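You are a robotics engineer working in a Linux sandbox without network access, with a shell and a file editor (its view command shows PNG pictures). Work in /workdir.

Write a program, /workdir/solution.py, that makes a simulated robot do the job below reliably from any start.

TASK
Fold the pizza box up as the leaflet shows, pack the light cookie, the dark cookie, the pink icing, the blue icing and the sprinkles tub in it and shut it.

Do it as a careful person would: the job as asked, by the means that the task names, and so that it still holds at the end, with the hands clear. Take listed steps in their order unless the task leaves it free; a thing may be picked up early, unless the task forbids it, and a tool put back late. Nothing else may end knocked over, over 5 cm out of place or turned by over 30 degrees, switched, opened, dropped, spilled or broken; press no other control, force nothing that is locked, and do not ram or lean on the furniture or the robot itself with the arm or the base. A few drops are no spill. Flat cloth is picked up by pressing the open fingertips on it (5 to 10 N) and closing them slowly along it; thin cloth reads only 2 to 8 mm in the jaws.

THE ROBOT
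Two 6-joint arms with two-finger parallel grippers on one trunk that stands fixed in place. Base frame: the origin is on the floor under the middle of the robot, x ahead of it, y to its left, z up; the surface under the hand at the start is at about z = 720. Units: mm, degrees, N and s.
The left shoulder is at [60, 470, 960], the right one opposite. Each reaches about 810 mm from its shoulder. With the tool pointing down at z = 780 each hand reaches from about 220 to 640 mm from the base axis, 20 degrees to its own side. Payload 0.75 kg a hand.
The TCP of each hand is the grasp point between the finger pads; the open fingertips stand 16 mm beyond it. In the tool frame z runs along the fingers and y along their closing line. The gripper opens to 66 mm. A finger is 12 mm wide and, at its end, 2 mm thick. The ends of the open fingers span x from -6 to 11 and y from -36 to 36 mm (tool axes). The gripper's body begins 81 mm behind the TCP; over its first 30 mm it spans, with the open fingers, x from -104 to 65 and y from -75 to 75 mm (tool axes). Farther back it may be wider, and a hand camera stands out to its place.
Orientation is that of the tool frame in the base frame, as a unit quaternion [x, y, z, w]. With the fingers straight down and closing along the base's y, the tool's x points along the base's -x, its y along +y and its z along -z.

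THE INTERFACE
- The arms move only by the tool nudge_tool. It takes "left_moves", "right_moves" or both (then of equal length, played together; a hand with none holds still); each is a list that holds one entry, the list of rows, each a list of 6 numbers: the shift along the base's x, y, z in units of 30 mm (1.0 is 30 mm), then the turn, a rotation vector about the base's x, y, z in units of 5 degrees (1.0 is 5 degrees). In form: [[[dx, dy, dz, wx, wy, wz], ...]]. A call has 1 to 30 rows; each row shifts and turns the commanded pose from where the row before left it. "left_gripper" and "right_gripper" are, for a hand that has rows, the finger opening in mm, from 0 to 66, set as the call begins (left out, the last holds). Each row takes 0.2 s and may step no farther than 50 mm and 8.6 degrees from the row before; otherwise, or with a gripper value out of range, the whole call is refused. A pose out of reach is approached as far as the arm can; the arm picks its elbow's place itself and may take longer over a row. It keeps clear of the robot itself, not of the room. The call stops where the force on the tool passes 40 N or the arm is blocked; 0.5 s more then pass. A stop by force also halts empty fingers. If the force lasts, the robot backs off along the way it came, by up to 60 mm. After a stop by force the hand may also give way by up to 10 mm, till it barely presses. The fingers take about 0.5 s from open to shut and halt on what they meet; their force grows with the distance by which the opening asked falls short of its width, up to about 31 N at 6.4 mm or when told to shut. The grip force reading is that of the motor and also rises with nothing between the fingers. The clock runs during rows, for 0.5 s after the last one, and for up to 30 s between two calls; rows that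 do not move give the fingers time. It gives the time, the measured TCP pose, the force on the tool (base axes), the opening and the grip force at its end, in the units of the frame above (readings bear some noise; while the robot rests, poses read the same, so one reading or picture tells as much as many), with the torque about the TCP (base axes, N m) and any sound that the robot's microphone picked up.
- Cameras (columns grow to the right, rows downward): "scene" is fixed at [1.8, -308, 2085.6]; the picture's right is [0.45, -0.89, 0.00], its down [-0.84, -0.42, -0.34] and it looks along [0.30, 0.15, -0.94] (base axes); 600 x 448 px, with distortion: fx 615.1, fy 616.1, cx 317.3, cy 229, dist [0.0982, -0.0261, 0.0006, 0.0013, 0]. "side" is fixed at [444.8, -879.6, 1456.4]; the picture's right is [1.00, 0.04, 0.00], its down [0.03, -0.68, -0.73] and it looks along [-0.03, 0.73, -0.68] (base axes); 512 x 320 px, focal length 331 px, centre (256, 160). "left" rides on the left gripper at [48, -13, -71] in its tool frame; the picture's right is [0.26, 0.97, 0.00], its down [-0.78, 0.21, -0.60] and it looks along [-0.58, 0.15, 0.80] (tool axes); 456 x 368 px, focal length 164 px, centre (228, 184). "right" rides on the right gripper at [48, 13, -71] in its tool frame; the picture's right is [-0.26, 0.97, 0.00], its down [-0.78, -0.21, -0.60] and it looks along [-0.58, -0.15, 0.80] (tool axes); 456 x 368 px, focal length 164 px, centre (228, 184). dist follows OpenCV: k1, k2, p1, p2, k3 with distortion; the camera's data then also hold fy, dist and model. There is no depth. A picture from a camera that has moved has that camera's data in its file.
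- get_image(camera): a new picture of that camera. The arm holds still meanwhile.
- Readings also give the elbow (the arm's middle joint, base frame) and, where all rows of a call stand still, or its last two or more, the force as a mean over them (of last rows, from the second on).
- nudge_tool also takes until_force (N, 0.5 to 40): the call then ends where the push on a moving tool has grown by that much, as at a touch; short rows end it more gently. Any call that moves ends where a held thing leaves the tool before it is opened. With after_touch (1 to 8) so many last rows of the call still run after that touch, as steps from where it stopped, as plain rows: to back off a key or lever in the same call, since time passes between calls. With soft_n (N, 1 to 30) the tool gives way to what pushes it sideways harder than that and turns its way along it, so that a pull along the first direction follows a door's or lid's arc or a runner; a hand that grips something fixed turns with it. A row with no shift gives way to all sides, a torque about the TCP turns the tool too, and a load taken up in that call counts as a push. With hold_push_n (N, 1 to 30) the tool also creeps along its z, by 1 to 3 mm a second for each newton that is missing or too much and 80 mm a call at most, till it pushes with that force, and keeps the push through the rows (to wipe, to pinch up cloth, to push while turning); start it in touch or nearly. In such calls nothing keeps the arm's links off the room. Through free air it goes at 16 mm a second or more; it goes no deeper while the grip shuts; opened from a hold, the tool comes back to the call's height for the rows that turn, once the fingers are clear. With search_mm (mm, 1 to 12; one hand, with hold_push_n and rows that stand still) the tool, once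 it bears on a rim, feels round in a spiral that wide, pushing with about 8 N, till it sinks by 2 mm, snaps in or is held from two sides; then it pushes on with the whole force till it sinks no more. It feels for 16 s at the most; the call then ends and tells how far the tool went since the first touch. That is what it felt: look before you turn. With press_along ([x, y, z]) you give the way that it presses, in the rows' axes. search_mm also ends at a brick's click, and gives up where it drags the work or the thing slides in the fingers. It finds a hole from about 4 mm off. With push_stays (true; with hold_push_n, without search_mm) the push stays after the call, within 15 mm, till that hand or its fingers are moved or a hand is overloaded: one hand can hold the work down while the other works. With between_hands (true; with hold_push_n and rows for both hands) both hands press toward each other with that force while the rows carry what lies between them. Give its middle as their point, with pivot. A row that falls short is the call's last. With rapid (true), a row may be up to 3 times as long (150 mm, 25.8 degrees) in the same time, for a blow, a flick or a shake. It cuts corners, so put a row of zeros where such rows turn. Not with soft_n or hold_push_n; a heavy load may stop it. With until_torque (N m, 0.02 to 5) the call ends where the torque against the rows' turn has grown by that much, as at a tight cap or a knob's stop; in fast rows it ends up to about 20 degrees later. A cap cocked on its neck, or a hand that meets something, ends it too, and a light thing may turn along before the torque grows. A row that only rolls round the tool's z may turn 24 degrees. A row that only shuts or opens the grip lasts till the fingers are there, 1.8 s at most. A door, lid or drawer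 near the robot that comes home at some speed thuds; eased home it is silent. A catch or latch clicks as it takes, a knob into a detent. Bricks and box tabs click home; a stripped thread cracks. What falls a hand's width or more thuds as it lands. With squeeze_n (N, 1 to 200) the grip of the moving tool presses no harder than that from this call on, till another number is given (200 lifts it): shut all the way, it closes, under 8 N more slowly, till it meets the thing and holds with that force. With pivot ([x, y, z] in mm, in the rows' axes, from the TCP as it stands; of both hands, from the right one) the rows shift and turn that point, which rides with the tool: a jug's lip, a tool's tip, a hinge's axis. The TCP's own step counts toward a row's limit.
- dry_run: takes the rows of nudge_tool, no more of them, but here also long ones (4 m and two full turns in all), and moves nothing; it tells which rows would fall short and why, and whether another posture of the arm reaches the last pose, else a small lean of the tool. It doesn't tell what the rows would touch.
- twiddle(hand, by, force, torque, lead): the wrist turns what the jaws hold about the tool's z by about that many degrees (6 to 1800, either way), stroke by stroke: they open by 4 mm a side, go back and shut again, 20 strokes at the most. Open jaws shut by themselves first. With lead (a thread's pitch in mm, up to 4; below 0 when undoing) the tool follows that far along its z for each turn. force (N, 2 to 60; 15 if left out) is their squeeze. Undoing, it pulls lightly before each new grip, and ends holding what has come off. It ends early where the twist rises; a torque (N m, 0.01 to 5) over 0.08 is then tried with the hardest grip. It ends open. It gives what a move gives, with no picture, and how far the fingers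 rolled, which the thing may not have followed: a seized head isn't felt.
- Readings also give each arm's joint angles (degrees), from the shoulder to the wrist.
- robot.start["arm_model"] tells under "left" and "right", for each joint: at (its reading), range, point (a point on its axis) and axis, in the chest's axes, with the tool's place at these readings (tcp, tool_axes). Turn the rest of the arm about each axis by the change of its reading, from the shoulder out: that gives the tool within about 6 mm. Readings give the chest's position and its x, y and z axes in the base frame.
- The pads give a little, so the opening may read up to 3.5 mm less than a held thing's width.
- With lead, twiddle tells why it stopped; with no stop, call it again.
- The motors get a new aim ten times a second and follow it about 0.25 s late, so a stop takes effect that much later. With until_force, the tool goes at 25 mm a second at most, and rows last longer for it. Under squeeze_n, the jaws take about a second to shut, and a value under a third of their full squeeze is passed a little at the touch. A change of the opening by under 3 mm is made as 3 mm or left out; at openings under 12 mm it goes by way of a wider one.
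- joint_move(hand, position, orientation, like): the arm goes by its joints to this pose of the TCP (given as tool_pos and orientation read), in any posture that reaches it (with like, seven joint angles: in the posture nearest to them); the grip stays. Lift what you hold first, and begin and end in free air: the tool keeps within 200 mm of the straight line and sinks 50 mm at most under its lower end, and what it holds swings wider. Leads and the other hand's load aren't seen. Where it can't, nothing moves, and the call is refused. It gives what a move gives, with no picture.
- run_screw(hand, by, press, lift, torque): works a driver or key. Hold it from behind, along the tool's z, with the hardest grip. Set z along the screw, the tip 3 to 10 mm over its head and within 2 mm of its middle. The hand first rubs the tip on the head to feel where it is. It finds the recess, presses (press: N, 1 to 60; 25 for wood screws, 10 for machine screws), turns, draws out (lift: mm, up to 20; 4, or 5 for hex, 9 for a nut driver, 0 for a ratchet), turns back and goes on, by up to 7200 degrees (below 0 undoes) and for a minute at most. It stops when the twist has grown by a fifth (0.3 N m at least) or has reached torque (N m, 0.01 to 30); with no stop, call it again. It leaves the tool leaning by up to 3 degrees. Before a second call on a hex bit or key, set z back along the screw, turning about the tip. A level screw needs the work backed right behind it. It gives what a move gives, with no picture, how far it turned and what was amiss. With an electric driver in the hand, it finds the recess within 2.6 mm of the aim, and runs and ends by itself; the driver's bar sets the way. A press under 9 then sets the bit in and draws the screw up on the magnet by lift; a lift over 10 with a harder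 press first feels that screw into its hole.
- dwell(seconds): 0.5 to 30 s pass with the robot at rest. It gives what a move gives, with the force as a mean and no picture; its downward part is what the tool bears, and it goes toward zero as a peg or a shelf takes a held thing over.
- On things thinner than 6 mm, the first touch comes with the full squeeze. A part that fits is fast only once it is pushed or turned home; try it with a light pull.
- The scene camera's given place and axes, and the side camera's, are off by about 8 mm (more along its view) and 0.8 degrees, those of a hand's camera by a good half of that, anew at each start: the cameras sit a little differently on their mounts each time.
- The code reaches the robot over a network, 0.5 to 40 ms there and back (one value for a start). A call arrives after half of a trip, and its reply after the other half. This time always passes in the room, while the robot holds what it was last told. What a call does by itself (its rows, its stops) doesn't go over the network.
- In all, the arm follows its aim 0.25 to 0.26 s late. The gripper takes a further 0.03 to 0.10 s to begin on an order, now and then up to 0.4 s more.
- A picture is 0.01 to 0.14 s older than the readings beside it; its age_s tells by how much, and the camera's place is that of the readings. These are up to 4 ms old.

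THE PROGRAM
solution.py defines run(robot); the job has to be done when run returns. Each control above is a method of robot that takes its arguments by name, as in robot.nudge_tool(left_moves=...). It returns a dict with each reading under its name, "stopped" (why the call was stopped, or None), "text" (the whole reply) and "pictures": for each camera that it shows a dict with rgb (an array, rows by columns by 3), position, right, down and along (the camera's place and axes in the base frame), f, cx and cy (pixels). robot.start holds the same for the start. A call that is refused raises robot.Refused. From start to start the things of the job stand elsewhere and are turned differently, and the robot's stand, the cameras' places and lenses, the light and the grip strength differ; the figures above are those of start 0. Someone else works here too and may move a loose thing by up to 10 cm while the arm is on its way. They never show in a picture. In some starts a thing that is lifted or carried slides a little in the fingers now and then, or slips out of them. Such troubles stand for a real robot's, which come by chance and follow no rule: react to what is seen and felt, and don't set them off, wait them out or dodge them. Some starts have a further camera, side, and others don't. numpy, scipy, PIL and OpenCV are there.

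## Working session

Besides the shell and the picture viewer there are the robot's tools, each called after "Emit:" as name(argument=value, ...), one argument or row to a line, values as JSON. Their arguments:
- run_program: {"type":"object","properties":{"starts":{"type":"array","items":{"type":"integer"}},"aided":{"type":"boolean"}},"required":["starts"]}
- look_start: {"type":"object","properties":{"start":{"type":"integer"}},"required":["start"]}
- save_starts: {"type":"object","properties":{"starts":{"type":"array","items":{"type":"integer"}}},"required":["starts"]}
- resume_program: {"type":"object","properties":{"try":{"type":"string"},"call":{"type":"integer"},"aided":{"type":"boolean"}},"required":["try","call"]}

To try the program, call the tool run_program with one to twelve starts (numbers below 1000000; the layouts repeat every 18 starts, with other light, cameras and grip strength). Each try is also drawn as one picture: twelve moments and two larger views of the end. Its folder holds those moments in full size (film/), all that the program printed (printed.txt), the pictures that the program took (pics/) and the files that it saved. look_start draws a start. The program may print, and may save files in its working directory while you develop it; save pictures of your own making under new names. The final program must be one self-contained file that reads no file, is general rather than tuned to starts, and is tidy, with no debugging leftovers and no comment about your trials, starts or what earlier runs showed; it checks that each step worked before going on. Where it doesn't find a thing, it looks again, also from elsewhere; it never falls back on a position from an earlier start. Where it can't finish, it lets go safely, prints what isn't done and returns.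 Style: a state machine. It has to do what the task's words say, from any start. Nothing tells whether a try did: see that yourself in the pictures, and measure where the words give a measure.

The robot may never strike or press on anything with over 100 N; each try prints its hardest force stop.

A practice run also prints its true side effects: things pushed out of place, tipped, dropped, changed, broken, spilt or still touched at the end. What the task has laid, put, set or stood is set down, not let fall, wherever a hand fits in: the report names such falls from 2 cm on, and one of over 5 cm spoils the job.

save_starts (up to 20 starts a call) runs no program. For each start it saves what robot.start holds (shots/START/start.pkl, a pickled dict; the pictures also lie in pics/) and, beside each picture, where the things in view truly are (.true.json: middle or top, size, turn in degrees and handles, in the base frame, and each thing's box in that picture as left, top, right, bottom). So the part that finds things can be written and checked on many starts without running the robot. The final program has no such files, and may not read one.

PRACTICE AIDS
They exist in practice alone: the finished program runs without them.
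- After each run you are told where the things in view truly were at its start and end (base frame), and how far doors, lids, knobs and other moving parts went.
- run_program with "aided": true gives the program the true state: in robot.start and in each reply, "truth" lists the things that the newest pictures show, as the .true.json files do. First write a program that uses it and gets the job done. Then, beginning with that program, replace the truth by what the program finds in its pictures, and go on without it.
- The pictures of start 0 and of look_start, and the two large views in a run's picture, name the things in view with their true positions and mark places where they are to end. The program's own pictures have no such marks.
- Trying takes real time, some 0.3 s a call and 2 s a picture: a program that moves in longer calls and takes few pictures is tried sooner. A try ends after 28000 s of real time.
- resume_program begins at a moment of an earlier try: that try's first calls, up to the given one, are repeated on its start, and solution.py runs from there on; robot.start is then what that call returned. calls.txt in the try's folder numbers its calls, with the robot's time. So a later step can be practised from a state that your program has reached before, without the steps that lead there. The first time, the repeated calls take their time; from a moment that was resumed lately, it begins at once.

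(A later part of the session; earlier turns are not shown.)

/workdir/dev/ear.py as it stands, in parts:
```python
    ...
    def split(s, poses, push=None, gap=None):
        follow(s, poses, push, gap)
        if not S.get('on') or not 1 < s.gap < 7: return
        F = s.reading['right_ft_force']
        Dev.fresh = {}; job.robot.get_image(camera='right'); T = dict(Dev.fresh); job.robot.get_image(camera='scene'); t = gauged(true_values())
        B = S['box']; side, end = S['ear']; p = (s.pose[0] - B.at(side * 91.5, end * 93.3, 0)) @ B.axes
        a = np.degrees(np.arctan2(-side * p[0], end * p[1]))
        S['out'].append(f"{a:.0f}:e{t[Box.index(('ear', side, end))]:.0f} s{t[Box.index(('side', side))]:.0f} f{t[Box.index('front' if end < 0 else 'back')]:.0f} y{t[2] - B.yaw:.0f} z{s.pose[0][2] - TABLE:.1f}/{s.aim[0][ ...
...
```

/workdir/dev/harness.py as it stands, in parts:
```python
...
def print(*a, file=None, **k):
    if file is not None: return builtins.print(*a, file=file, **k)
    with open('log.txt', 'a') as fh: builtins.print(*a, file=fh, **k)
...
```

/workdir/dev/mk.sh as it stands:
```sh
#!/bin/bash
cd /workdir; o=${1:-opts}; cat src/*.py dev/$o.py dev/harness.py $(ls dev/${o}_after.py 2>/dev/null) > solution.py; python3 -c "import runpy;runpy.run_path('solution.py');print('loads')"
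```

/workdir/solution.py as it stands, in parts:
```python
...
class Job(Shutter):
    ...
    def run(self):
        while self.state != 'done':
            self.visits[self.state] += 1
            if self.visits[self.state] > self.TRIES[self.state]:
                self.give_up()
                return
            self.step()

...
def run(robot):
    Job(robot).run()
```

View /workdir/tmp/a.png

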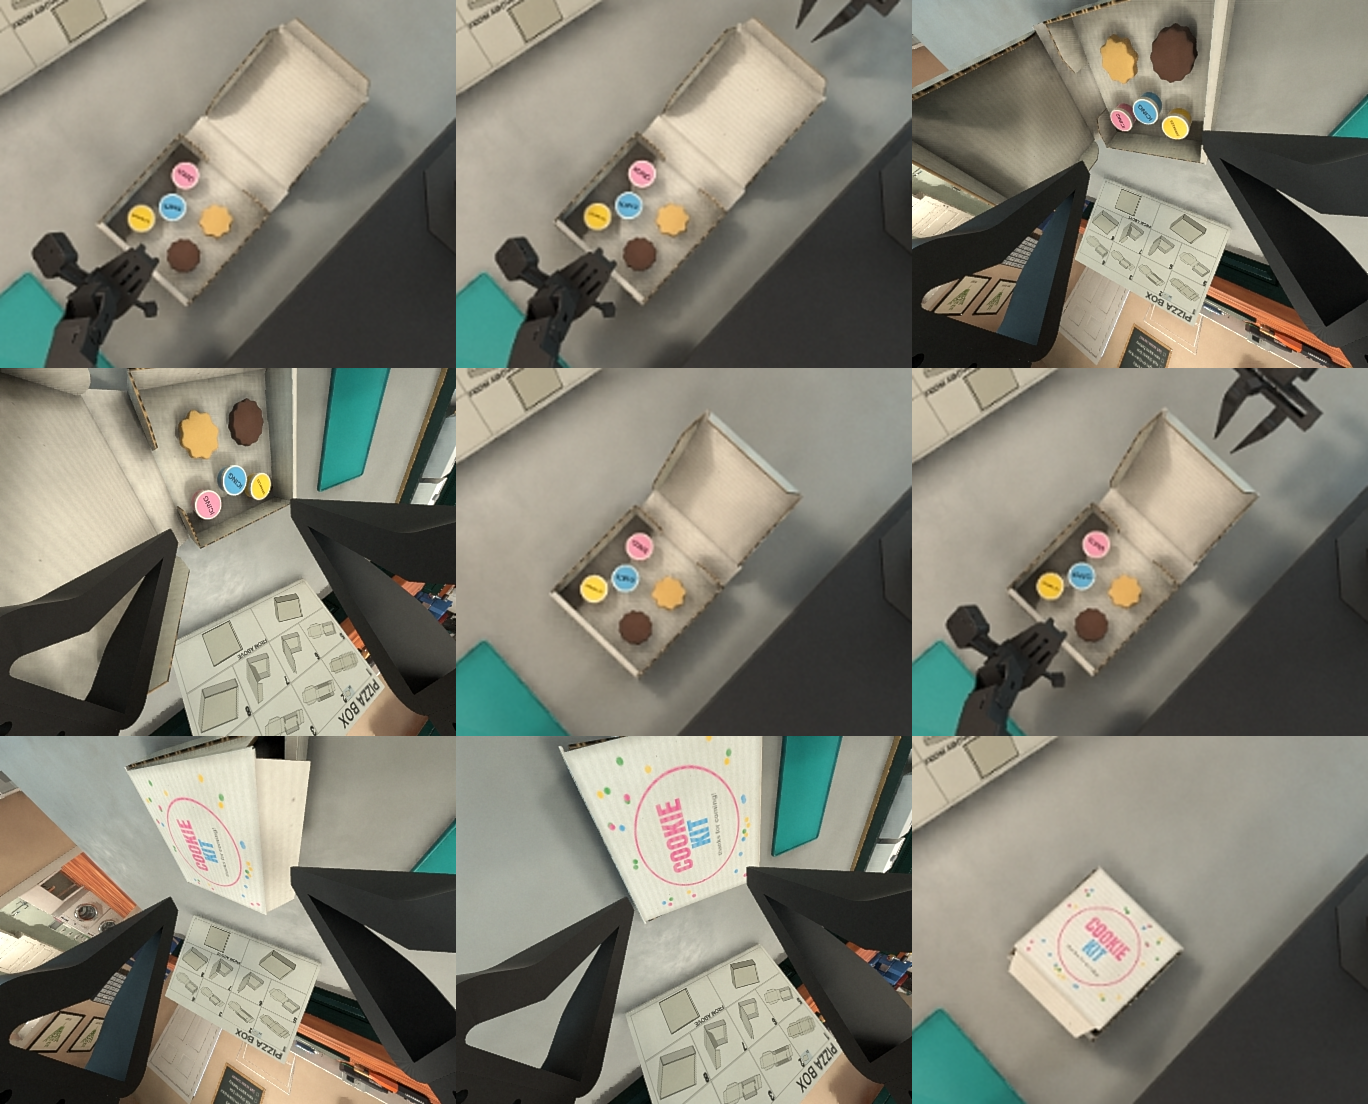

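```bash
cd /workdir && cat runs/110_start206/pics/861_right.json; python3 - <<'E'
import glob,re
for D in sorted(glob.glob('runs/10[23]_*')+glob.glob('runs/110_*')):
    L=[l.split() for l in open(D+'/calls.txt')]
    s=''.join(l[3][0] for l in L)
    print(D[5:],len(s),len(re.findall('n{19,}dnjj',s)),s[-110:])
E
```

```text
{"position": [259.1, -17.8, 953.8], "right": [0.2168, 0.8693, -0.4442], "down": [0.546, 0.2692, 0.7934], "along": [0.8092, -0.4146, -0.4163], "f": 164.5, "cx": 228.0, "cy": 184.0, "age_s": 0.036}102_start162 866 1 ggnjgnnnngnnnnngnnnnngnnnnnnnnnnnnnnnnjjggnjgnnnnnjgnjgnnnjgnnnnnnnnnnnnnnnnnnnnnndnjjngjngjggnjgnndnjngjngjgg
102_start163 852 1 nnnnnnnnnnnnjjggnjgnnnngnnnnnnnnnnnnnnjjggnjgnnnnnjgnjgnnnjgnnnnnnnnnnnnnnnnnnnnnndnjjngjngjggnjgnndnjngjngjgg
102_start164 881 1 ggnjgnnnngnnnnngnnnnngnnnnnnnnnnnnnnnnjjggnjgnnnnnjgnjgnnnjgnnnnnnnnnnnnnnnnnnnnnndnjjngjngjggnjgnndnjngjngjgg
102_start165 1023 1 nnnnnnnnnnjjggnjgnnnngnnnnnnnnnnnnnnnnjjggnjgnnnnnjgnjgnnnjgnnnnnnnnnnnnnnnnnnnnnndnjjngjngjggnjgnndnjngjngjgg
102_start166 888 1 nnnnjjggnjgnnnngnnnnngnnnnnnnnnnnnnnnnjjggnjgnnnnnjgnjgnnnjgnnnnnnnnnnnnnnnnnnnnnndnjjngjngjggnjgnndnjngjngjgg
102_start167 986 1 nnnnnnnnnnjjggnjgnnnngnnnnnnnnnnnnnnnnjjggnjgnnnnnjgnjgnnnjgnnnnnnnnnnnnnnnnnnnnnndnjjngjngjggnjgnndnjngjngjgg
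102_start168 938 1 nnnnnnnnnnjjggnjgnnnngnnnnnnnnnnnnnnnnjjggnjgnnnnnjgnjgnnnjgnnnnnnnnnnnnnnnnnnnnnndnjjngjngjggnjgnndnjngjngjgg
102_start169 936 1 njjggnjgnnnngnnnngnnngnnnnnnnnnnnnnnnnjjggnjgnnnnnjgnjgnnnjgnnnnnnnnnnnnnnnnnnnnnndnjjngjngjggnjgnndnjngjngjgg
102_start170 873 1 nnnnjjggnjgnnnngnnnnngnnnnnnnnnnnnnnnnjjggnjgnnnnnjgnjgnnnjgnnnnnnnnnnnnnnnnnnnnnndnjjngjngjggnjgnndnjngjngjgg
102_start171 907 1 nnnnnnjjggnjgnnnngnnngnnnnnnnnnnnnnnnnjjggnjgnnnnnjgnjgnnnjgnnnnnnnnnnnnnnnnnnnnnndnjjngjngjggnjgnndnjngjngjgg
102_start172 882 1 nnnnnnnjjggnjgngnnnnngnnnnnnnnnnnnnnnnjjggnjgnnnnnjgnjgnnnjgnnnnnnnnnnnnnnnnnnnnnndnjjngjngjggnjgnndnjngjngjgg
102_start173 872 1 jggnjgnnnngnnnnngnnnnngnnnnnnnnnnnnnnnjjggnjgnnnnnjgnjgnnnjgnnnnnnnnnnnnnnnnnnnnnndnjjngjngjggnjgnndnjngjngjgg
103_start174 966 1 nnnnnnnnnnnnnjjggnjgngnnnnnnnnnnnnnnnnjjggnjgnnnnnjgnjgnnnjgnnnnnnnnnnnnnnnnnnnnnndnjjngjngjggnjgnndnjngjngjgg
103_start175 896 1 ggnjgnnnngnnnnngnnnnngnnnnnnnnnnnnnnnnjjggnjgnnnnnjgnjgnnnjgnnnnnnnnnnnnnnnnnnnnnndnjjngjngjggnjgnndnjngjngjgg
103_start176 905 1 nnjjggnjgnngnnnnngnnnnngnnnnnnnnnnnnnnjjggnjgnnnnnjgnjgnnnjgnnnnnnnnnnnnnnnnnnnnnndnjjngjngjggnjgnndnjngjngjgg
103_start177 846 1 nnnnnnnnnnjjggnjgnnnngnnnnnnnnnnnnnnnnjjggnjgnnnnnjgnjgnnnjgnnnnnnnnnnnnnnnnnnnnnndnjjngjngjggnjgnndnjngjngjgg
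103_start178 865 1 nnnnnnnnnnnjjggnjgnnnngnnnnnnnnnnnnnnnjjggnjgnnnnnjgnjgnnnjgnnnnnnnnnnnnnnnnnnnnnndnjjngjngjggnjgnndnjngjngjgg
103_start179 1010 1 nnnnnnjjggnjgnnnngnnnnngnnnnnnnnnnnnnnjjggnjgnnnnnjgnjgnnnjgnnnnnnnnnnnnnnnnnnnnnndnjjngjngjggnjgnndnjngjngjgg
103_start192 945 1 nnnnnnnnnnnnnjjggnjgngnnnnnnnnnnnnnnnnjjggnjgnnnnnjgnjgnnnjgnnnnnnnnnnnnnnnnnnnnnndnjjngjngjggnjgnndnjngjngjgg
103_start193 895 1 nnnnjjggnjgnnnngnnnnngnngnnnnnnnnnnnnnjjggnjgnnnnnjgnjgnnnjgnnnnnnnnnnnnnnnnnnnnnndnjjngjngjggnjgnndnjngjngjgg
103_start194 251 0 gjngjgjngjngjgjngjngjgjngjngjgjngjngjgjngjngjgjngjngjgjngjngjgjngjngjgjngjngjgjngjngjgjngjngjgjngjngjgjngjngjg
103_start195 870 1 njggnjgnnnngnnnnngnnngnnnnnnnnnnnnnnnnjjggnjgnnnnnjgnjgnnnjgnnnnnnnnnnnnnnnnnnnnnndnjjngjngjggnjgnndnjngjngjgg
103_start196 861 1 nnnnnnnnnnjjggnjgnnnngnnnnnnnnnnnnnnnnjjggnjgnnnnnjgnjgnnnjgnnnnnnnnnnnnnnnnnnnnnndnjjngjngjggnjgnndnjngjngjgg
103_start197 969 1 nnnnjjggnjgnnnngnnnnngnnnnnnnnnnnnnnnnjjggnjgnnnnnjgnjgnnnjgnnnnnnnnnnnnnnnnnnnnnndnjjngjngjggnjgnndnjngjngjgg
110_start198 839 1 nnnnnnnnjjggnjgngnnnnngnnnnnnnnnnnnnnnjjggnjgnnnnnjgnjgnnnjgnnnnnnnnnnnnnnnnnnnnnndnjjngjngjggnjgnndnjngjngjgg
110_start199 862 1 nnnnjjggnjgnnnngnnnnngnnnnnnnnnnnnnnnnjjggnjgnnnnnjgnjgnnnjgnnnnnnnnnnnnnnnnnnnnnndnjjngjngjggnjgnndnjngjngjgg
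110_start200 899 1 nnnnnnnjjggnjgnnnngnnnnngnnnnnnnnnnnnnjjggnjgnnnnnjgnjgnnnjgnnnnnnnnnnnnnnnnnnnnnndnjjngjngjggnjgnndnjngjngjgg
110_start201 983 1 nnnnnnjjggnjgnngnnnnngnnnnnnnnnnnnnnnnjjggnjgnnnnnjgnjgnnnjgnnnnnnnnnnnnnnnnnnnnnndnjjngjngjggnjgnndnjngjngjgg
110_start202 873 1 nnnnnnnjjggnjgnnngnnnnngnnnnnnnnnnnnnnjjggnjgnnnnnjgnjgnnnjgnnnnnnnnnnnnnnnnnnnnnndnjjngjngjggnjgnndnjngjngjgg
110_start203 983 1 nnnnnnnjjggnjgnnnngnnnnngnnnnnnnnnnnnnjjggnjgnnnnnjgnjgnnnjgnnnnnnnnnnnnnnnnnnnnnndnjjngjngjggnjgnndnjngjngjgg
110_start204 911 1 nnnnnnnnnnjjggnjgnnnngnnnnnnnnnnnnnnnnjjggnjgnnnnnjgnjgnnnjgnnnnnnnnnnnnnnnnnnnnnndnjjngjngjggnjgnndnjngjngjgg
110_start205 883 1 jgnnnngnnnnngnnnnngnnngnnnnnnnnnnnnnnnjjggnjgnnnnnjgnjgnnnjgnnnnnnnnnnnnnnnnnnnnnndnjjngjngjggnjgnndnjngjngjgg
110_start206 894 2 gnjgnnnnnjgnjgnnnjgnnnnnnnnnnnnnnnnnnnnnndnjjngjngjgnjgnnnjgnnnnnnnnnnnnnnnnnnnnnndnjjngjngjggnjgnndnjngjngjgg
110_start207 948 1 nnnnnnjjggnjgnnnngnnnngnnnnnnnnnnnnnnnjjggnjgnnnnnjgnjgnnnjgnnnnnnnnnnnnnnnnnnnnnndnjjngjngjggnjgnndnjngjngjgg
110_start208 903 1 nnnnnjjggnjgnnnngnnnnngnnnnnnnnnnnnnnnjjggnjgnnnnnjgnjgnnnjgnnnnnnnnnnnnnnnnnnnnnndnjjngjngjggnjgnndnjngjngjgg
110_start212 874 1 nnnnnnnnnnjjggnjgnnnngnnnnnnnnnnnnnnnnjjggnjgnnnnnjgnjgnnnjgnnnnnnnnnnnnnnnnnnnnnndnjjngjngjggnjgnndnjngjngjgg
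```

```bash
cd /workdir && cat > tmp/endz.py <<'E'
import sys,glob,cv2,numpy as np
ims=[]
for D in sorted(sum([glob.glob('/workdir/runs/%s*'%a) for a in sys.argv[1:]],[])):
    P=sorted(glob.glob(D+'/pics/*_right.png'),key=lambda p:int(p.split('/')[-1].split('_')[0]))
    if len(P)<2: continue
    im=cv2.imread(P[-2])[:200,90:370].copy(); cv2.putText(im,D.split('/')[-1],(4,194),0,.5,(0,0,255),2); ims.append(im)
while len(ims)%6: ims.append(ims[0]*0)
cv2.imwrite('/workdir/tmp/ends.png',np.vstack([np.hstack(ims[k:k+6]) for k in range(0,len(ims),6)]))
E
python3 tmp/endz.py 102 103 110
```

```text
(no output)
```

View /workdir/tmp/ends.png

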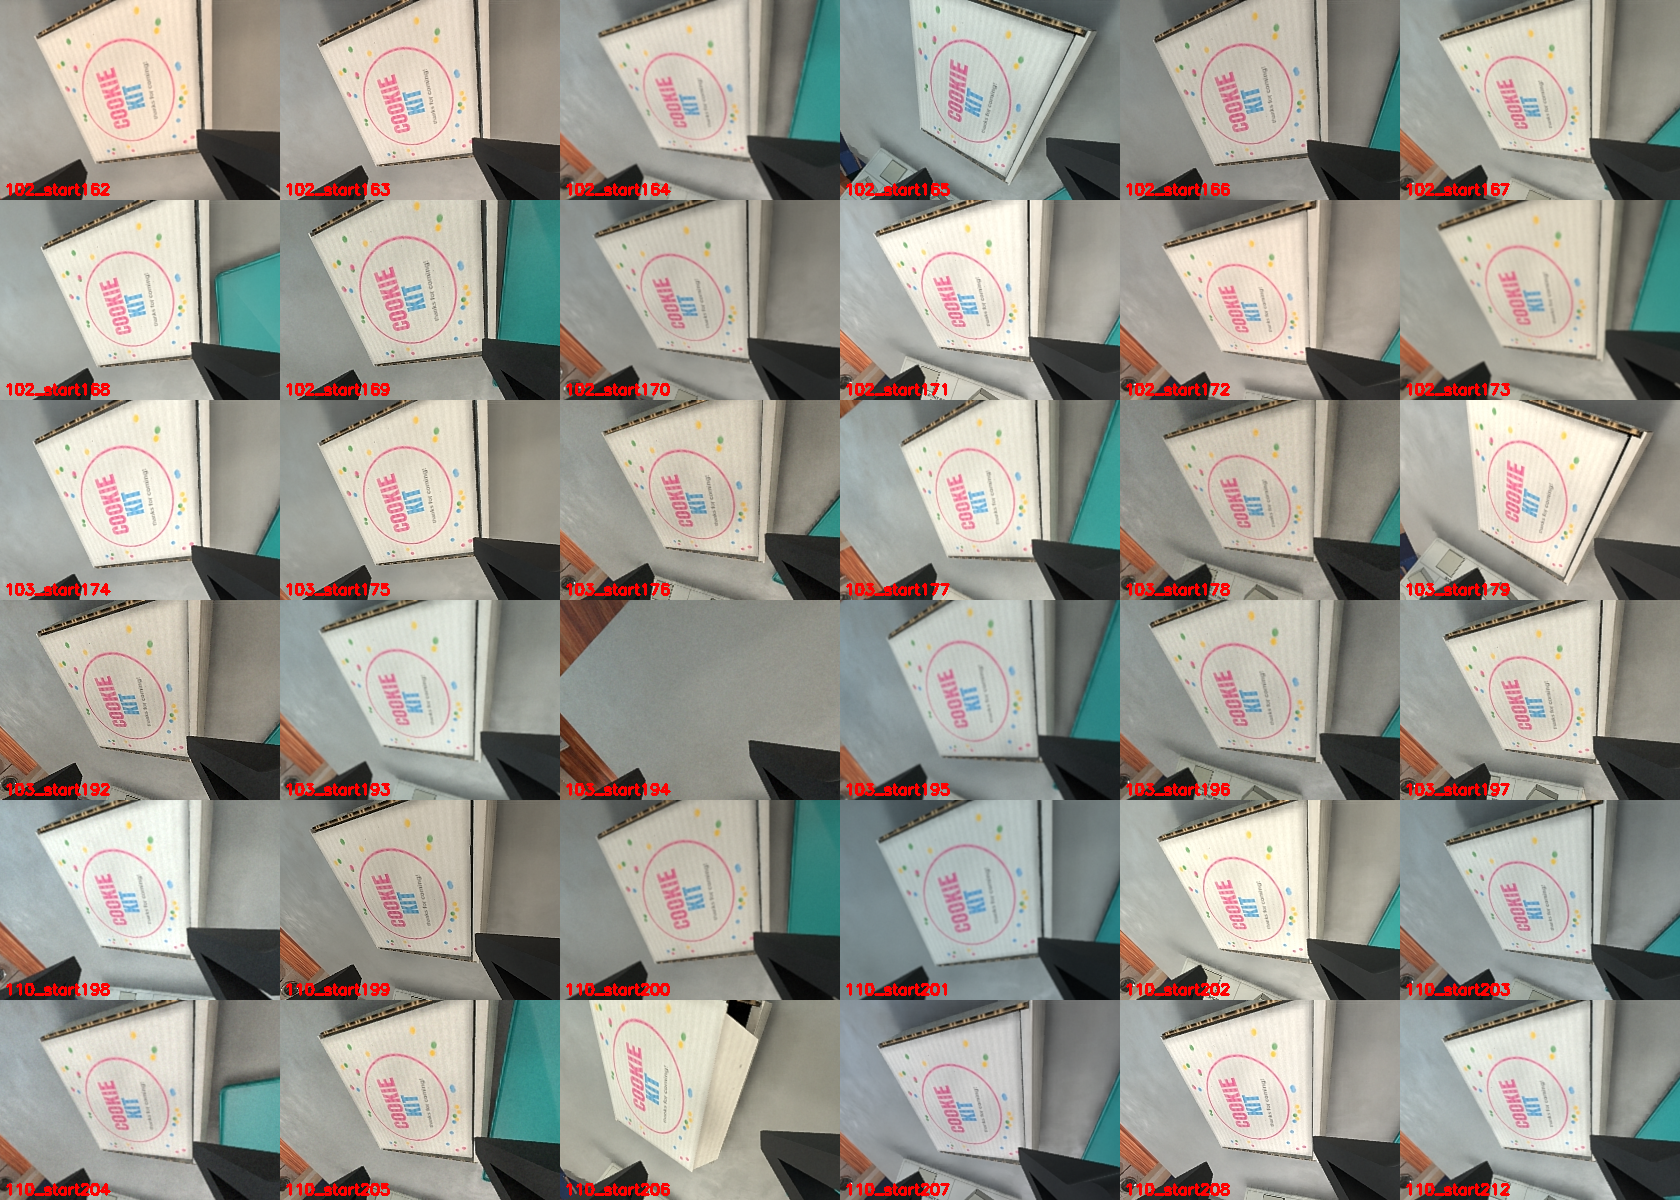

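```bash
cd /workdir && cp solution.py keep/solution_110.py && cat > dev/o5.py <<'E'


USE_TRUTH, EXTRA, STOP_AT = False, False, None
LOUD = 'move_blank move_box start_side lift_side stand_side fold_ear tip_over raise_front roll_front lock_front seat_tabs level_ridge fold_wing fold_flap transfer shut_lid press_lid'.split()
VERBOSE = {'shut_lid': ('scene', 'back', 'lid', 'flap', ('wing', 1), ('wing', -1), ('ear', 1, 1), ('ear', -1, 1))}
def MAIN(job):
    job.run()
E
dev/mk.sh o5
```

```text
loads
```

Emit:
run_program(
  starts=[206],
  aided=true,
)

```text
start 206: the program ran to its end; ended at 1411 s after 909 calls; force stops 0; side effects: none; picture: runs/111_start206/film.png
truly, at the start (base frame, mm): pizza box middle [401.0, -181.0, 721.0], turned 153.0 degrees; light cookie middle [286.0, 213.0, 732.0], turned -95.0 degrees; pizza box inside top [401.0, -183.0, 723.0], turned 153.0 degrees; dark cookie middle [292.0, 136.0, 732.0], turned -75.0 degrees; pink icing middle [373.0, 205.0, 735.0], turned -95.0 degrees; blue icing middle [376.0, 128.0, 735.0], turned -95.0 degrees; sprinkles tub middle [452.0, 160.0, 735.0], turned -95.0 degrees; teal party tray middle [365.0, 168.0, 725.0], turned -95.0 degrees; pizza box right side middle [298.0, -129.0, 721.0], turned to 0.0 degrees (shut 90.0, open 0.0); pizza box right front ear middle [354.0, -20.0, 721.0], turned to -0.0 degrees (shut 90.0, open 0.0); pizza box front wall middle [456.0, -74.0, 721.0], turned to -0.0 degrees (shut 90.0, open 0.0); pizza box wall top middle [469.0, -49.0, 721.0], turned to -0.0 degrees (shut 90.0, open 0.0); pizza box right back ear middle [244.0, -236.0, 721.0], turned to 0.0 degrees (shut 90.0, open 0.0); pizza box inner wall middle [481.0, -25.0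, 721.0], turned to 0.0 degrees (shut 90.0, open 0.0); pizza box back wall middle [347.0, -289.0, 721.0], turned to -0.0 degrees (shut 90.0, open 0.0); pizza box left side middle [505.0, -234.0, 721.0], turned to 0.0 degrees (shut 90.0, open 0.0)
truly, at the end (base frame, mm): pizza box middle [372.0, -157.0, 721.0], turned -178.0 degrees; light cookie middle [337.0, -191.0, 731.0], turned -40.0 degrees; pizza box inside top [372.0, -159.0, 723.0], turned -178.0 degrees; dark cookie middle [336.0, -114.0, 731.0], turned -34.0 degrees; pink icing middle [423.0, -210.0, 734.0], turned -173.0 degrees; blue icing middle [402.0, -158.0, 734.0], turned -144.0 degrees; sprinkles tub middle [422.0, -114.0, 734.0], turned -158.0 degrees; teal party tray middle [370.0, 164.0, 725.0], turned -95.0 degrees; lighting board middle [535.0, 665.0, 767.0], turned -180.0 degrees
truly, parts that move: pizza box right side turns from 90 (shut) to 0 (open) degrees: 0 at the start, 0 to 145.4 on the way, 89.4 at the end; pizza box right front ear turns from 90 (shut) to 0 (open) degrees: -0 at the start, -21.3 to 152.3 on the way, 89.6 at the end; pizza box front wall turns from 90 (shut) to 0 (open) degrees: -0 at the start, -3.6 to 90.6 on the way, 89.4 at the end; pizza box wall top turns from 90 (shut) to 0 (open) degrees: -0 at the start, -0 to 98.4 on the way, 88.4 at the end; pizza box right back ear turns from 90 (shut) to 0 (open) degrees: 0 at the start, -21.7 to 151.3 on the way, 89.6 at the end; pizza box inner wall turns from 90 (shut) to 0 (open) degrees: 0 at the start, 0 to 108.6 on the way, 90.7 at the end; pizza box back wall turns from 90 (shut) to 0 (open) degrees: -0 at the start, -2.4 to 90.5 on the way, 89.8 at the end; pizza box left side turns from 90 (shut) to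 0 (open) degrees: 0 at the start, 0 to 145.3 on the way, 90 at the end
```

```bash
cd /workdir; grep -n -A70 'shut_lid' runs/111_start206/log.txt | cut -c1-190; grep survey runs/111_start206/log.txt; tail -5 runs/111_start206/steps.txt; grep -A3 'fold_wing\|fold_flap' runs/111_start206/log.txt | cut -c1-160
```

```text
88:1309s#824 shut_lid
89-1311s#826 l [   3 -483  265] e [ 1 -3  0] F [-6  3  0] g 0.0 0.0 22.8 ba=18? li=-2 fl=68 wN=90 wF=89 eNb=90? eFb=89? d[ 0 -1  0] t0 z721.0
90-1315s#830 l [  0 -91  53] e [0 1 3] F [  9 -12   9] g  0.0 23.2 ba=18? li=-2? fl=68? wN=90? wF=89? eNb=90 eFb=89 d[ 1 -3  0] t0 z721.0
91-1316s#832 l [  0 -90  53] e [0 2 3] F [ 3 -5 10] g  0.0 22.7 ba=18? li=-2? fl=68? wN=90? wF=89? eNb=90 eFb=89 d[ 1 -3 -1] t0 z721.0
92-1317s#834 r [ -5 531 229] e [ 1  0 -1] F [-9  6 -2] g 30.0 29.9 0.0 ba=18? li=-2? fl=68? wN=90? wF=89? eNb=90 eFb=89 d[ 1 -3 -1] t0 z721.0
93-1321s#838 r [  1 311  33] e [ 1  0 -1] F [-5  4  0] g  29.9 0.0 ba=18? li=-2 fl=68 wN=90 wF=89 eNb=90? eFb=89? d[ 1 -3 -1] t0 z721.0
94-1327s#840 r [ -1  14 113] e [-1  1  9] F [10  8  6] g  29.9 0.1 ba=18? li=54 fl=68 wN=90 wF=89 eNb=90? eFb=89? d[ 1 -3 -1] t0 z721.0
95-1328s#842 r [  0  12 105] e [ 0 -1  1] F [10  8  4] g  29.9 0.1 ba=18? li=58 fl=68 wN=90 wF=89 eNb=90? eFb=89? d[ 1 -3 -1] t0 z721.0
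96-1329s#844 r [ -1  12 105] e [-1 -1  1] F [12  7  3] g 0.0 0.0 22.1 ba=18? li=58 fl=68 wN=90 wF=89 eNb=90? eFb=89? d[ 1 -3 -1] t0 z721.0
97-1333s#846 r [ 0 39 85] e [ 0 -1  0] F [10  8  4] g  0.0 22.3 ba=90 li=60 fl=68 wN=90? wF=89 eNb=90? eFb=89? d[ 1 -4  0] t0 z721.0
98-1334s#848 r [ 0 45 81] e [ 0 -1 -1] F [-12  -9  -3] g 15.0 15.1 0.7 ba=90 li=62 fl=68 wN=90? wF=89 eNb=90? eFb=89? d[ 1 -4  0] t0 z721.0
99-1335s#850 r [ 1 53 78] e [ 1 -1 -2] F [-13  -8  -4] g 30.0 30.2 0.7 ba=90 li=62 fl=68 wN=90? wF=89? eNb=90? eFb=90 d[ 1 -4  0] t0 z721.0
100-1336s#852 r [-1 60 76] e [-1  0 -1] F [-13  -6  -5] g 45.0 45.2 0.4 ba=90 li=61 fl=68 wN=90? wF=89? eNb=90? eFb=90 d[ 1 -3  0] t0 z721.0
101-1337s#854 r [ 0 67 72] e [ 0  0 -2] F [-12  -8  -4] g 60.0 60.3 0.8 ba=90 li=61 fl=68 wN=90? wF=89? eNb=90? eFb=90 d[ 1 -4  0] t0 z721.0
102-1339s#856 r [ 0 66 69] e [0 0 0] F [-3 -2  6] g  60.3 0.4 ba=90 li=61 fl=68 wN=90? wF=89? eNb=90? eFb=90 d[ 1 -4  0] t0 z721.0
103-1340s#858 r [ 1 66 69] e [1 1 0] F [-4 -2 11] g  60.0 0.0 ba=90 li=61 fl=68 wN=90? wF=89? eNb=90? eFb=90 d[ 1 -4  0] t0 z721.0
104-1341s#860 l [  0 -90  54] e [0 2 1] F [-8 12 -9] g  0.0 23.1 ba=90 li=61 fl=68 wN=90? wF=89? eNb=90? eFb=90 d[ 1 -4  0] t0 z721.0
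105-1342s#862 l [   2 -114   65] e [0 1 0] F [-9 14 -7] g  0.0 22.5 ba=90 li=61 fl=68 wN=90? wF=89? eNb=90? eFb=90 d[ 1 -4  0] t0 z721.0
106-1343s#864 l [   0 -142   99] e [ 0 -2 -1] F [-8 11 -6] g  0.0 23.0 ba=90 li=61 fl=68 wN=90? wF=89 eNb=90 eFb=90 d[ 1 -4  0] t0 z721.0
107-1344s#866 l [   1 -125  100] e [ 1 -1  0] F [  9 -12   3] g  0.0 23.1 ba=90 li=61 fl=68 wN=90? wF=89 eNb=90 eFb=90 d[ 1 -4  0] t0 z721.0
108-1346s#868 r [ 0 63 64] e [0 0 0] F [12 10 12] g  60.0 0.0 ba=90 li=70 fl=68 wN=90? wF=89 eNb=90 eFb=90 d[ 1 -3  0] t0 z721.0
109-1347s#870 l [ -2 -82  76] e [-2 -1 -2] F [  9 -17   4] g  0.0 22.9 ba=90 li=74 fl=101 wN=90? wF=89? eNb=90? eFb=90 d[ 1 -3  0] t0 z721.0
110-1348s#872 r [ 1 62 60] e [1 0 0] F [11 10 10] g  60.3 0.0 ba=90 li=74 fl=102 wN=90? wF=89? eNb=90? eFb=90 d[ 1 -3  0] t0 z721.0
111-1350s#874 l [ -1 -86  64] e [-1 -2 -4] F [ 2 -2  4] g  0.0 22.6 ba=90 li=78 fl=96 wN=90? wF=89? eNb=90? eFb=90 d[ 1 -3  0] t0 z721.0
112-1351s#876 r [ 1 61 57] e [ 1  0 -1] F [12  9 11] g  60.3 0.2 ba=90 li=80 fl=96 wN=90? wF=89? eNb=90? eFb=90 d[ 1 -3  0] t0 z721.0
113-1353s#878 l [   5 -132  109] e [-2  0  1] F [-7 13 -7] g  0.0 22.4 ba=90 li=80 fl=96 wN=90? wF=89 eNb=90 eFb=90 d[ 1 -3  0] t0 z721.0
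114-1355s#880 r [ 0 61 51] e [0 0 0] F [11 10  8] g  60.3 0.0 ba=90 li=90 fl=90 wN=90? wF=89 eNb=90 eFb=90 d[ 2 -3  0] t0 z721.0
115-1365s#883 r [ -1  58 121] e [-1 -2  0] F [ 1  2 -9] g  60.3 0.0 ba=90 li=90 fl=90 wN=90? wF=89? eNb=90? eFb=90 d[ 2 -3  0] t0 z721.0
116-   moved [ 2 -3  0] err [-0.1  1.2 -0.1] in=91(+5) ba=90(+0) li=90(-0) fl=90(-15)
117-1374s#893 press_lid
118-   moved [ 0 -1  0] err [-0.7  1.8  0.1] in=91(+5) ba=90(+0) li=92(-0) fl=88(-12)
119-1408s#909 end done cpu 206
104s#83 survey [ 402.5 -177.5  153.6] [1.1 3.7 0.5] longer 1.0
811 1290.9 packing
814 1291.7 lid
822 1306.8 lid
884 1366.8 lid
900 1400.7 lid
901s#556 fold_wing -1
   moved [18 10 -4] err [-0.5  1.1 -0.3] ba=15(+7) li=-2(-6) fl=-2(-8) wF=89(+0)
950s#583 move_box [ 405. -205.  190.]
   moved [2 0 0] err [ 0.8  1.  -0.9] in=91(+6) ba=15(+7) li=-2(-6) fl=-2(-8)
976s#593 fold_wing 1
   moved [-3  2  1] err [-0.1  0.8  0.1] in=91(+6) ba=17(+3) li=-2(-2) fl=1(-7) wN=90(-2)
1024s#620 fold_flap
   moved [ 0 -2  1] err [ 0.4 -0.1 -0.3] in=91(+5) ba=18(+3) li=-2(-4) fl=68(+3)
   things lie[1 1 0] dae[0 1 0] pie[0 1 0] ble[2 2 0] spe[1 1 0]
1075s#646 move_box [365. -35. 183.]
```

```bash
cd /workdir && python3 - <<'E'
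import glob,re,numpy as np
for D in sorted(glob.glob('runs/110_*')+glob.glob('runs/103_*')):
    L=[l.split() for l in open(D+'/calls.txt')]
    s=''.join(l[3][0] for l in L); t=np.array([float(l[1]) for l in L])
    for m in re.finditer('n{19,}dnjj',s):
        print(D[5:],m.start()+1,' '.join('%.1f'%x for x in np.diff(t[m.start()-1:m.end()-2])))
E
cat > dev/peek.py <<'E'
import numpy as np
def run(robot):
    s = robot.start
    print({k: v for k, v in s.items() if k.startswith(('left', 'right', 'clock'))})
    for cam in s['pictures']:
        print(cam)
    for cam in ('scene', 'left', 'right', 'side'):
        try: r = robot.get_image(camera=cam)
        except Exception as e: print(cam, e); continue
        print(cam, [(t['name'][10:], t.get('now')) for t in r['truth'] if t['name'].startswith('pizza box ')], [(t['centre'], t['yaw'], t.get('tilt')) for t in r['truth'] if t['name'] == 'pizza box'])
E
cp dev/peek.py solution.py
```

```text
103_start174 917 2.2 6.8 0.7 1.1 3.7 1.2 1.3 1.2 0.7 1.5 0.7 0.7 1.3 1.4 0.7 1.7 1.3 1.4 1.3 1.3 1.5 1.9 8.5 1.5
103_start175 847 2.2 6.6 0.7 1.1 3.7 1.2 1.2 1.3 1.2 1.7 0.7 0.7 1.3 1.3 0.7 1.7 1.4 1.3 1.3 1.3 1.5 2.1 8.5 1.5
103_start176 856 2.2 6.5 0.7 1.5 3.7 1.2 1.2 1.2 1.3 1.7 0.7 0.7 1.3 1.3 0.7 1.5 1.3 1.3 1.3 1.4 1.5 2.1 8.5 1.5
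103_start177 797 2.3 6.6 0.7 1.1 3.8 0.7 1.3 1.2 0.7 1.5 0.8 0.9 1.3 1.3 0.8 1.7 1.3 1.3 1.4 1.3 1.5 2.2 8.5 1.5
103_start178 816 2.4 6.5 0.7 1.1 3.9 1.2 1.2 1.3 0.7 1.7 0.7 0.8 1.3 1.3 0.7 1.7 1.4 1.3 1.3 1.4 1.5 2.1 8.5 1.5
103_start179 961 2.2 6.6 0.7 1.2 3.7 1.2 1.3 1.2 1.2 1.6 0.7 0.7 1.4 1.3 0.7 1.7 1.4 1.3 1.3 1.4 1.5 2.1 8.6 1.5
103_start192 896 2.3 6.6 0.7 1.1 3.8 1.2 1.2 0.8 1.2 1.5 0.8 0.7 1.3 1.4 0.7 1.8 1.3 1.3 1.4 1.3 1.5 2.2 8.5 1.6
103_start193 846 5.4 6.6 0.7 1.5 3.8 1.2 1.3 1.2 0.8 1.5 0.8 0.7 1.3 1.4 0.7 1.8 1.3 1.3 1.4 1.3 1.6 2.2 8.5 1.5
103_start195 821 2.4 6.5 0.7 1.1 3.8 1.2 1.2 1.2 1.3 1.7 0.7 0.7 1.4 1.3 0.7 1.7 1.3 1.4 1.3 1.3 1.5 1.9 8.6 1.5
103_start196 812 2.2 6.5 0.8 1.1 3.7 0.8 0.7 0.7 1.2 1.8 0.9 0.7 1.3 1.4 0.9 1.5 1.4 1.3 1.3 1.3 1.6 1.9 8.5 1.5
103_start197 920 2.2 6.6 0.7 1.1 3.8 1.2 1.2 1.3 0.7 1.7 0.8 0.7 1.3 1.4 0.7 1.5 1.4 1.3 1.3 1.3 1.6 2.1 8.5 1.6
110_start198 790 2.4 6.6 0.7 1.2 3.8 1.2 0.8 1.3 0.7 1.6 0.7 0.8 1.3 1.4 0.7 1.8 1.4 1.3 1.4 1.3 1.6 2.0 8.5 1.6
110_start199 813 2.4 6.5 0.8 1.1 3.8 1.3 0.7 1.3 0.7 1.6 0.7 0.8 1.3 1.4 0.7 1.5 1.4 1.4 1.3 1.4 1.5 2.0 8.5 1.5
110_start200 850 2.4 6.6 0.7 1.3 3.8 1.2 1.2 1.2 1.2 1.6 0.7 0.7 1.3 1.3 0.8 1.7 1.3 1.3 1.3 1.4 1.5 1.9 8.5 1.5
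110_start201 934 2.4 6.6 0.7 1.2 3.7 1.3 0.7 1.2 1.3 1.7 0.8 0.7 1.3 1.4 0.9 1.7 1.4 1.3 1.4 1.3 1.5 2.2 8.5 1.5
110_start202 824 2.4 6.6 0.7 1.1 3.8 0.7 1.2 1.3 0.7 1.7 0.7 0.7 1.4 1.3 0.7 1.8 1.3 1.3 1.3 1.4 1.5 2.1 8.5 1.6
110_start203 934 5.6 6.6 0.7 1.1 3.7 1.2 1.2 0.7 1.2 1.8 0.8 0.9 1.3 1.3 0.7 1.5 1.4 1.3 1.3 1.3 1.5 1.9 8.6 1.6
110_start204 862 2.4 6.6 0.7 1.1 3.7 1.3 0.7 1.2 1.2 1.8 0.7 0.7 1.3 1.4 0.7 1.7 1.3 1.4 1.3 1.3 1.5 2.2 8.5 1.5
110_start205 834 2.2 6.7 0.7 1.1 3.8 0.7 1.2 1.2 1.2 1.6 0.7 0.7 1.3 1.4 0.8 1.5 1.3 1.3 1.4 1.3 1.5 1.9 8.5 1.6
110_start206 804 2.1 6.6 0.8 1.6 3.9 1.2 1.3 1.2 0.7 1.7 0.8 0.7 1.4 1.3 0.8 1.7 1.3 1.4 1.3 1.3 1.5 1.9 8.5 1.6
110_start206 845 2.1 6.6 0.7 1.1 3.7 1.3 1.2 1.2 1.3 1.7 0.7 0.7 1.4 1.3 0.7 1.5 1.3 1.4 1.3 1.3 1.5 2.2 8.5 1.5
110_start207 899 2.3 6.6 0.7 1.1 3.9 0.7 1.2 1.2 1.3 1.5 0.7 0.7 1.4 1.3 0.7 1.5 1.4 1.3 1.3 1.3 1.6 1.9 8.5 1.5
110_start208 854 2.4 6.5 0.8 1.1 3.7 0.8 0.7 1.2 0.8 1.7 0.8 0.7 1.3 1.4 0.7 1.7 1.6 1.3 1.3 1.4 1.5 2.2 8.5 1.5
110_start212 825 2.4 6.6 0.7 1.1 3.8 1.2 1.2 1.3 1.2 1.7 0.7 0.9 1.4 1.3 0.7 1.7 1.4 1.3 1.3 1.3 1.6 2.1 8.5 1.5
```

Emit:
resume_program(
  try="110_start206",
  call=818,
  aided=true,
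)

```text
start 206: the program ran to its end; ended at 1369 s after 4 calls; force stops 0; side effects: kit box lid is still touched; picture: runs/112_start206/film.png
truly, at the start (base frame, mm): pizza box middle [401.0, -181.0, 721.0], turned 153.0 degrees; light cookie middle [286.0, 213.0, 732.0], turned -95.0 degrees; pizza box inside top [401.0, -183.0, 723.0], turned 153.0 degrees; dark cookie middle [292.0, 136.0, 732.0], turned -75.0 degrees; pink icing middle [373.0, 205.0, 735.0], turned -95.0 degrees; blue icing middle [376.0, 128.0, 735.0], turned -95.0 degrees; sprinkles tub middle [452.0, 160.0, 735.0], turned -95.0 degrees; teal party tray middle [365.0, 168.0, 725.0], turned -95.0 degrees; pizza box right side middle [298.0, -129.0, 721.0], turned to 0.0 degrees (shut 90.0, open 0.0); pizza box right front ear middle [354.0, -20.0, 721.0], turned to -0.0 degrees (shut 90.0, open 0.0); pizza box front wall middle [456.0, -74.0, 721.0], turned to -0.0 degrees (shut 90.0, open 0.0); pizza box wall top middle [469.0, -49.0, 721.0], turned to -0.0 degrees (shut 90.0, open 0.0); pizza box right back ear middle [244.0, -236.0, 721.0], turned to 0.0 degrees (shut 90.0, open 0.0); pizza box inner wall middle [481.0, -25.0, 721.0], turned to 0.0 degrees (shut 90.0, open 0.0); pizza box back wall middle [347.0, -289.0, 721.0], turned to -0.0 degrees (shut 90.0, open 0.0); pizza box left side middle [505.0, -234.0, 721.0], turned to 0.0 degrees (shut 90.0, open 0.0)
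truly, at the end (base frame, mm): pizza box middle [372.0, -157.0, 721.0], turned -179.0 degrees; light cookie middle [336.0, -191.0, 731.0], turned -40.0 degrees; pizza box inside top [372.0, -159.0, 723.0], turned -179.0 degrees; dark cookie middle [336.0, -116.0, 731.0], turned -35.0 degrees; blue icing middle [400.0, -159.0, 734.0], turned -144.0 degrees; sprinkles tub middle [423.0, -113.0, 734.0], turned -159.0 degrees; pizza box lid middle [372.0, -173.0, 814.0], turned to 60.6 degrees (shut 90.0, open 0.0); pizza box lid flap middle [371.0, -77.0, 846.0], turned to 67.4 degrees (shut 90.0, open 0.0); pizza box back wall middle [374.0, -253.0, 746.0], turned to 90.5 degrees (shut 90.0, open 0.0); pizza box wall top middle [370.0, -63.0, 770.0], turned to 81.5 degrees (shut 90.0, open 0.0); pizza box front wall middle [370.0, -60.0, 746.0], turned to 89.5 degrees (shut 90.0, open 0.0); pizza box inner wall middle [370.0, -67.0, 747.0], turned to 97.6 degrees (shut 90.0, open 0.0); pizza box left lid wing middle [460.0, -159.0, 799.0], turned to 88.6 degrees (shut 90.0, open 0.0); pizza box right lid wing middle [285.0, -162.0, 799.0], turned to 90.1 degrees (shut 90.0, open 0.0); pizza box left side middle [464.0, -155.0, 746.0], turned to 89.7 degrees (shut 90.0, open 0.0); pizza box right side middle [280.0, -158.0, 746.0], turned to 89.1 degrees (shut 90.0, open 0.0)
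truly, parts that move: pizza box right side turns from 90 (shut) to 0 (open) degrees: 0 at the start, 0 to 143.8 on the way, 89.1 at the end; pizza box right front ear turns from 90 (shut) to 0 (open) degrees: -0 at the start, -17.2 to 152.9 on the way, 89.6 at the end; pizza box front wall turns from 90 (shut) to 0 (open) degrees: -0 at the start, -3.6 to 90.7 on the way, 89.5 at the end; pizza box wall top turns from 90 (shut) to 0 (open) degrees: -0 at the start, -0 to 97.7 on the way, 81.5 at the end; pizza box right back ear turns from 90 (shut) to 0 (open) degrees: 0 at the start, -17.6 to 151.2 on the way, 90 at the end; pizza box inner wall turns from 90 (shut) to 0 (open) degrees: 0 at the start, 0 to 105.6 on the way, 97.6 at the end; pizza box back wall turns from 90 (shut) to 0 (open) degrees: -0 at the start, -2.4 to 90.5 on the way, 90.5 at the end; pizza box left side turns from 90 (shut) to 0 (open) degrees: 0 at the start, 0 to 144.8 on the way, 89.7 at the end
{'clock': 1368.8, 'left_tool_pos': [365.4, -22.2, 833.5], 'left_orientation': [0.004, 0.951, -0.299, 0.083], 'left_ft_force': [-9.6, 11.9, 2.4], 'left_moment': [-0.21, -0.15, 0.14], 'left_finger_gap': 0.0, 'left_finger_force': 21.3, 'left_joint angles': [54.0, 35.7, 0.0, 89.8, 31.9, 23.4, 27.5], 'left_elbow': [191.0, 288.9, 1169.0], 'right_tool_pos': [369.5, -225.5, 799.4], 'right_orientation': [-0.052, 0.971, 0.235, -0.013], 'right_ft_force': [-2.5, -0.7, 12.7], 'right_moment': [-0.22, -0.14, -0.17], 'right_finger_gap': 59.2, 'right_finger_force': 0.0, 'right_joint angles': [25.7, 22.6, 0.0, 119.6, 45.4, 37.2, -17.2], 'right_elbow': [212.9, -395.9, 1213.8], "left joints allow a turn about the tool's z of": [200.0, -140.0]}
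scene [('inside', None), ('lid', 60.6), ('lid flap', 67.4), ('back wall', 90.5), ('wall top', 81.5), ('left back ear', 90.0), ('right back ear', 90.0), ('front wall', 89.5), ('inner wall', 97.6), ('left lid wing', 88.6)] [([372.0, -157.0, 721.0], -179.0, 0)]
left [('inside', None), ('lid', 60.6), ('lid flap', 67.4), ('back wall', 90.5), ('wall top', 81.5), ('left back ear', 90.0), ('right back ear', 90.0), ('front wall', 89.5), ('inner wall', 97.6), ('left lid wing', 88.6)] [([372.0, -157.0, 721.0], -179.0, 0)]
right [('inside', None), ('lid', 60.6), ('lid flap', 67.4), ('back wall', 90.5), ('wall top', 81.5), ('left back ear', 90.0), ('right back ear', 90.0), ('front wall', 89.5), ('inner wall', 97.6), ('left lid wing', 88.6)] [([372.0, -157.0, 721.0], -179.0, 0)]
side [('inside', None), ('lid', 60.6), ('lid flap', 67.4), ('back wall', 90.5), ('wall top', 81.5), ('front wall', 89.5), ('inner wall', 97.6), ('left lid wing', 88.6), ('right lid wing', 90.1), ('left side', 89.7), ('right side', 89.1)] [([372.0, -157.0, 721.0], -179.0, 0)]
```

Emit:
resume_program(
  try="110_start206",
  call=822,
  aided=true,
)

```text
start 206: the program ran to its end; ended at 1375 s after 4 calls; force stops 0; side effects: kit box lid is still touched; kit box flap is still touched; picture: runs/113_start206/film.png
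truly, at the start (base frame, mm): pizza box middle [401.0, -181.0, 721.0], turned 153.0 degrees; light cookie middle [286.0, 213.0, 732.0], turned -95.0 degrees; pizza box inside top [401.0, -183.0, 723.0], turned 153.0 degrees; dark cookie middle [292.0, 136.0, 732.0], turned -75.0 degrees; pink icing middle [373.0, 205.0, 735.0], turned -95.0 degrees; blue icing middle [376.0, 128.0, 735.0], turned -95.0 degrees; sprinkles tub middle [452.0, 160.0, 735.0], turned -95.0 degrees; teal party tray middle [365.0, 168.0, 725.0], turned -95.0 degrees; pizza box right side middle [298.0, -129.0, 721.0], turned to 0.0 degrees (shut 90.0, open 0.0); pizza box right front ear middle [354.0, -20.0, 721.0], turned to -0.0 degrees (shut 90.0, open 0.0); pizza box front wall middle [456.0, -74.0, 721.0], turned to -0.0 degrees (shut 90.0, open 0.0); pizza box wall top middle [469.0, -49.0, 721.0], turned to -0.0 degrees (shut 90.0, open 0.0); pizza box right back ear middle [244.0, -236.0, 721.0], turned to 0.0 degrees (shut 90.0, open 0.0); pizza box inner wall middle [481.0, -25.0, 721.0], turned to 0.0 degrees (shut 90.0, open 0.0); pizza box back wall middle [347.0, -289.0, 721.0], turned to -0.0 degrees (shut 90.0, open 0.0); pizza box left side middle [505.0, -234.0, 721.0], turned to 0.0 degrees (shut 90.0, open 0.0)
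truly, at the end (base frame, mm): pizza box middle [372.0, -157.0, 721.0], turned -179.0 degrees; pizza box lid flap middle [371.0, -72.0, 790.0], turned to 91.7 degrees (shut 90.0, open 0.0); pizza box wall top middle [370.0, -63.0, 770.0], turned to 81.5 degrees (shut 90.0, open 0.0); pizza box inner wall middle [371.0, -67.0, 747.0], turned to 97.6 degrees (shut 90.0, open 0.0); pizza box front wall middle [370.0, -60.0, 746.0], turned to 89.5 degrees (shut 90.0, open 0.0); pizza box lid middle [372.0, -165.0, 789.0], turned to 79.0 degrees (shut 90.0, open 0.0); pizza box back wall middle [374.0, -254.0, 746.0], turned to 88.5 degrees (shut 90.0, open 0.0); pizza box left lid wing middle [460.0, -156.0, 772.0], turned to 88.6 degrees (shut 90.0, open 0.0); pizza box right lid wing middle [285.0, -160.0, 772.0], turned to 90.1 degrees (shut 90.0, open 0.0); pizza box left side middle [464.0, -155.0, 746.0], turned to 89.7 degrees (shut 90.0, open 0.0); pizza box right side middle [280.0, -158.0, 746.0], turned to 89.1 degrees (shut 90.0, open 0.0); teal party tray middle [368.0, 165.0, 725.0], turned -95.0 degrees; box leaflet middle [804.0, -192.0, 853.0], turned -102.0 degrees
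truly, parts that move: pizza box right side turns from 90 (shut) to 0 (open) degrees: 0 at the start, 0 to 89.1 on the way, 89.1 at the end; pizza box right front ear turns from 90 (shut) to 0 (open) degrees: -0 at the start, -0 to -0 on the way, -0 at the end; pizza box front wall turns from 90 (shut) to 0 (open) degrees: -0 at the start, -0 to 89.5 on the way, 89.5 at the end; pizza box wall top turns from 90 (shut) to 0 (open) degrees: -0 at the start, -0 to 81.5 on the way, 81.5 at the end; pizza box right back ear turns from 90 (shut) to 0 (open) degrees: 0 at the start, 0 to 0 on the way, 0 at the end; pizza box inner wall turns from 90 (shut) to 0 (open) degrees: 0 at the start, 0 to 97.6 on the way, 97.6 at the end; pizza box back wall turns from 90 (shut) to 0 (open) degrees: -0 at the start, -0 to 90.5 on the way, 88.5 at the end; pizza box left side turns from 90 (shut) to 0 (open) degrees: 0 at the start, 0 to 89.7 on the way, 89.7 at the end
{'clock': 1374.5, 'left_tool_pos': [368.5, -61.2, 799.2], 'left_orientation': [0.004, 0.95, -0.3, 0.085], 'left_ft_force': [1.1, -2.4, 5.4], 'left_moment': [0.24, 0.2, -0.19], 'left_finger_gap': 0.0, 'left_finger_force': 21.3, 'left_joint angles': [56.4, 44.9, 0.0, 79.7, 28.3, 23.0, 32.9], 'left_elbow': [201.0, 257.9, 1130.0], 'right_tool_pos': [373.3, -220.7, 793.3], 'right_orientation': [-0.051, 0.993, 0.108, -0.005], 'right_ft_force': [-9.4, -7.3, 8.0], 'right_moment': [0.0, -0.32, -0.2], 'right_finger_gap': 60.3, 'right_finger_force': 0.0, 'right_joint angles': [33.1, 24.0, 0.0, 113.6, 18.0, 38.0, 13.3], 'right_elbow': [207.9, -373.9, 1209.8], "left joints allow a turn about the tool's z of": [210.0, -140.0]}
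scene [('inside', None), ('lid flap', 91.7), ('wall top', 81.5), ('inner wall', 97.6), ('front wall', 89.5), ('lid', 79.0), ('back wall', 88.5), ('left lid wing', 88.6), ('right lid wing', 90.1), ('left side', 89.7)] [([372.0, -157.0, 721.0], -179.0, 0)]
left [('lid flap', 91.7), ('wall top', 81.5), ('inner wall', 97.6), ('front wall', 89.5), ('lid', 79.0), ('back wall', 88.5), ('left lid wing', 88.6), ('right lid wing', 90.1), ('left side', 89.7), ('right side', 89.1)] [([372.0, -157.0, 721.0], -179.0, 0)]
right [('lid flap', 91.7), ('wall top', 81.5), ('inner wall', 97.6), ('front wall', 89.5), ('lid', 79.0), ('back wall', 88.5), ('left lid wing', 88.6), ('right lid wing', 90.1), ('left side', 89.7), ('right side', 89.1)] [([372.0, -157.0, 721.0], -179.0, 0)]
side [('lid flap', 91.7), ('wall top', 81.5), ('inner wall', 97.6), ('front wall', 89.5), ('lid', 79.0), ('back wall', 88.5), ('left lid wing', 88.6), ('right lid wing', 90.1), ('left side', 89.7), ('right side', 89.1)] [([372.0, -157.0, 721.0], -179.0, 0)]
```

```bash
cd /workdir; ls runs/112*/pics runs/113*/pics
```

```text
runs/112_start206/pics:
878_scene.json
878_scene.png
879_left.json
879_left.png
880_right.json
880_right.png
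881_side.json
881_side.png

runs/113_start206/pics:
883_scene.json
883_scene.png
884_left.json
884_left.png
885_right.json
885_right.png
886_side.json
886_side.png
```

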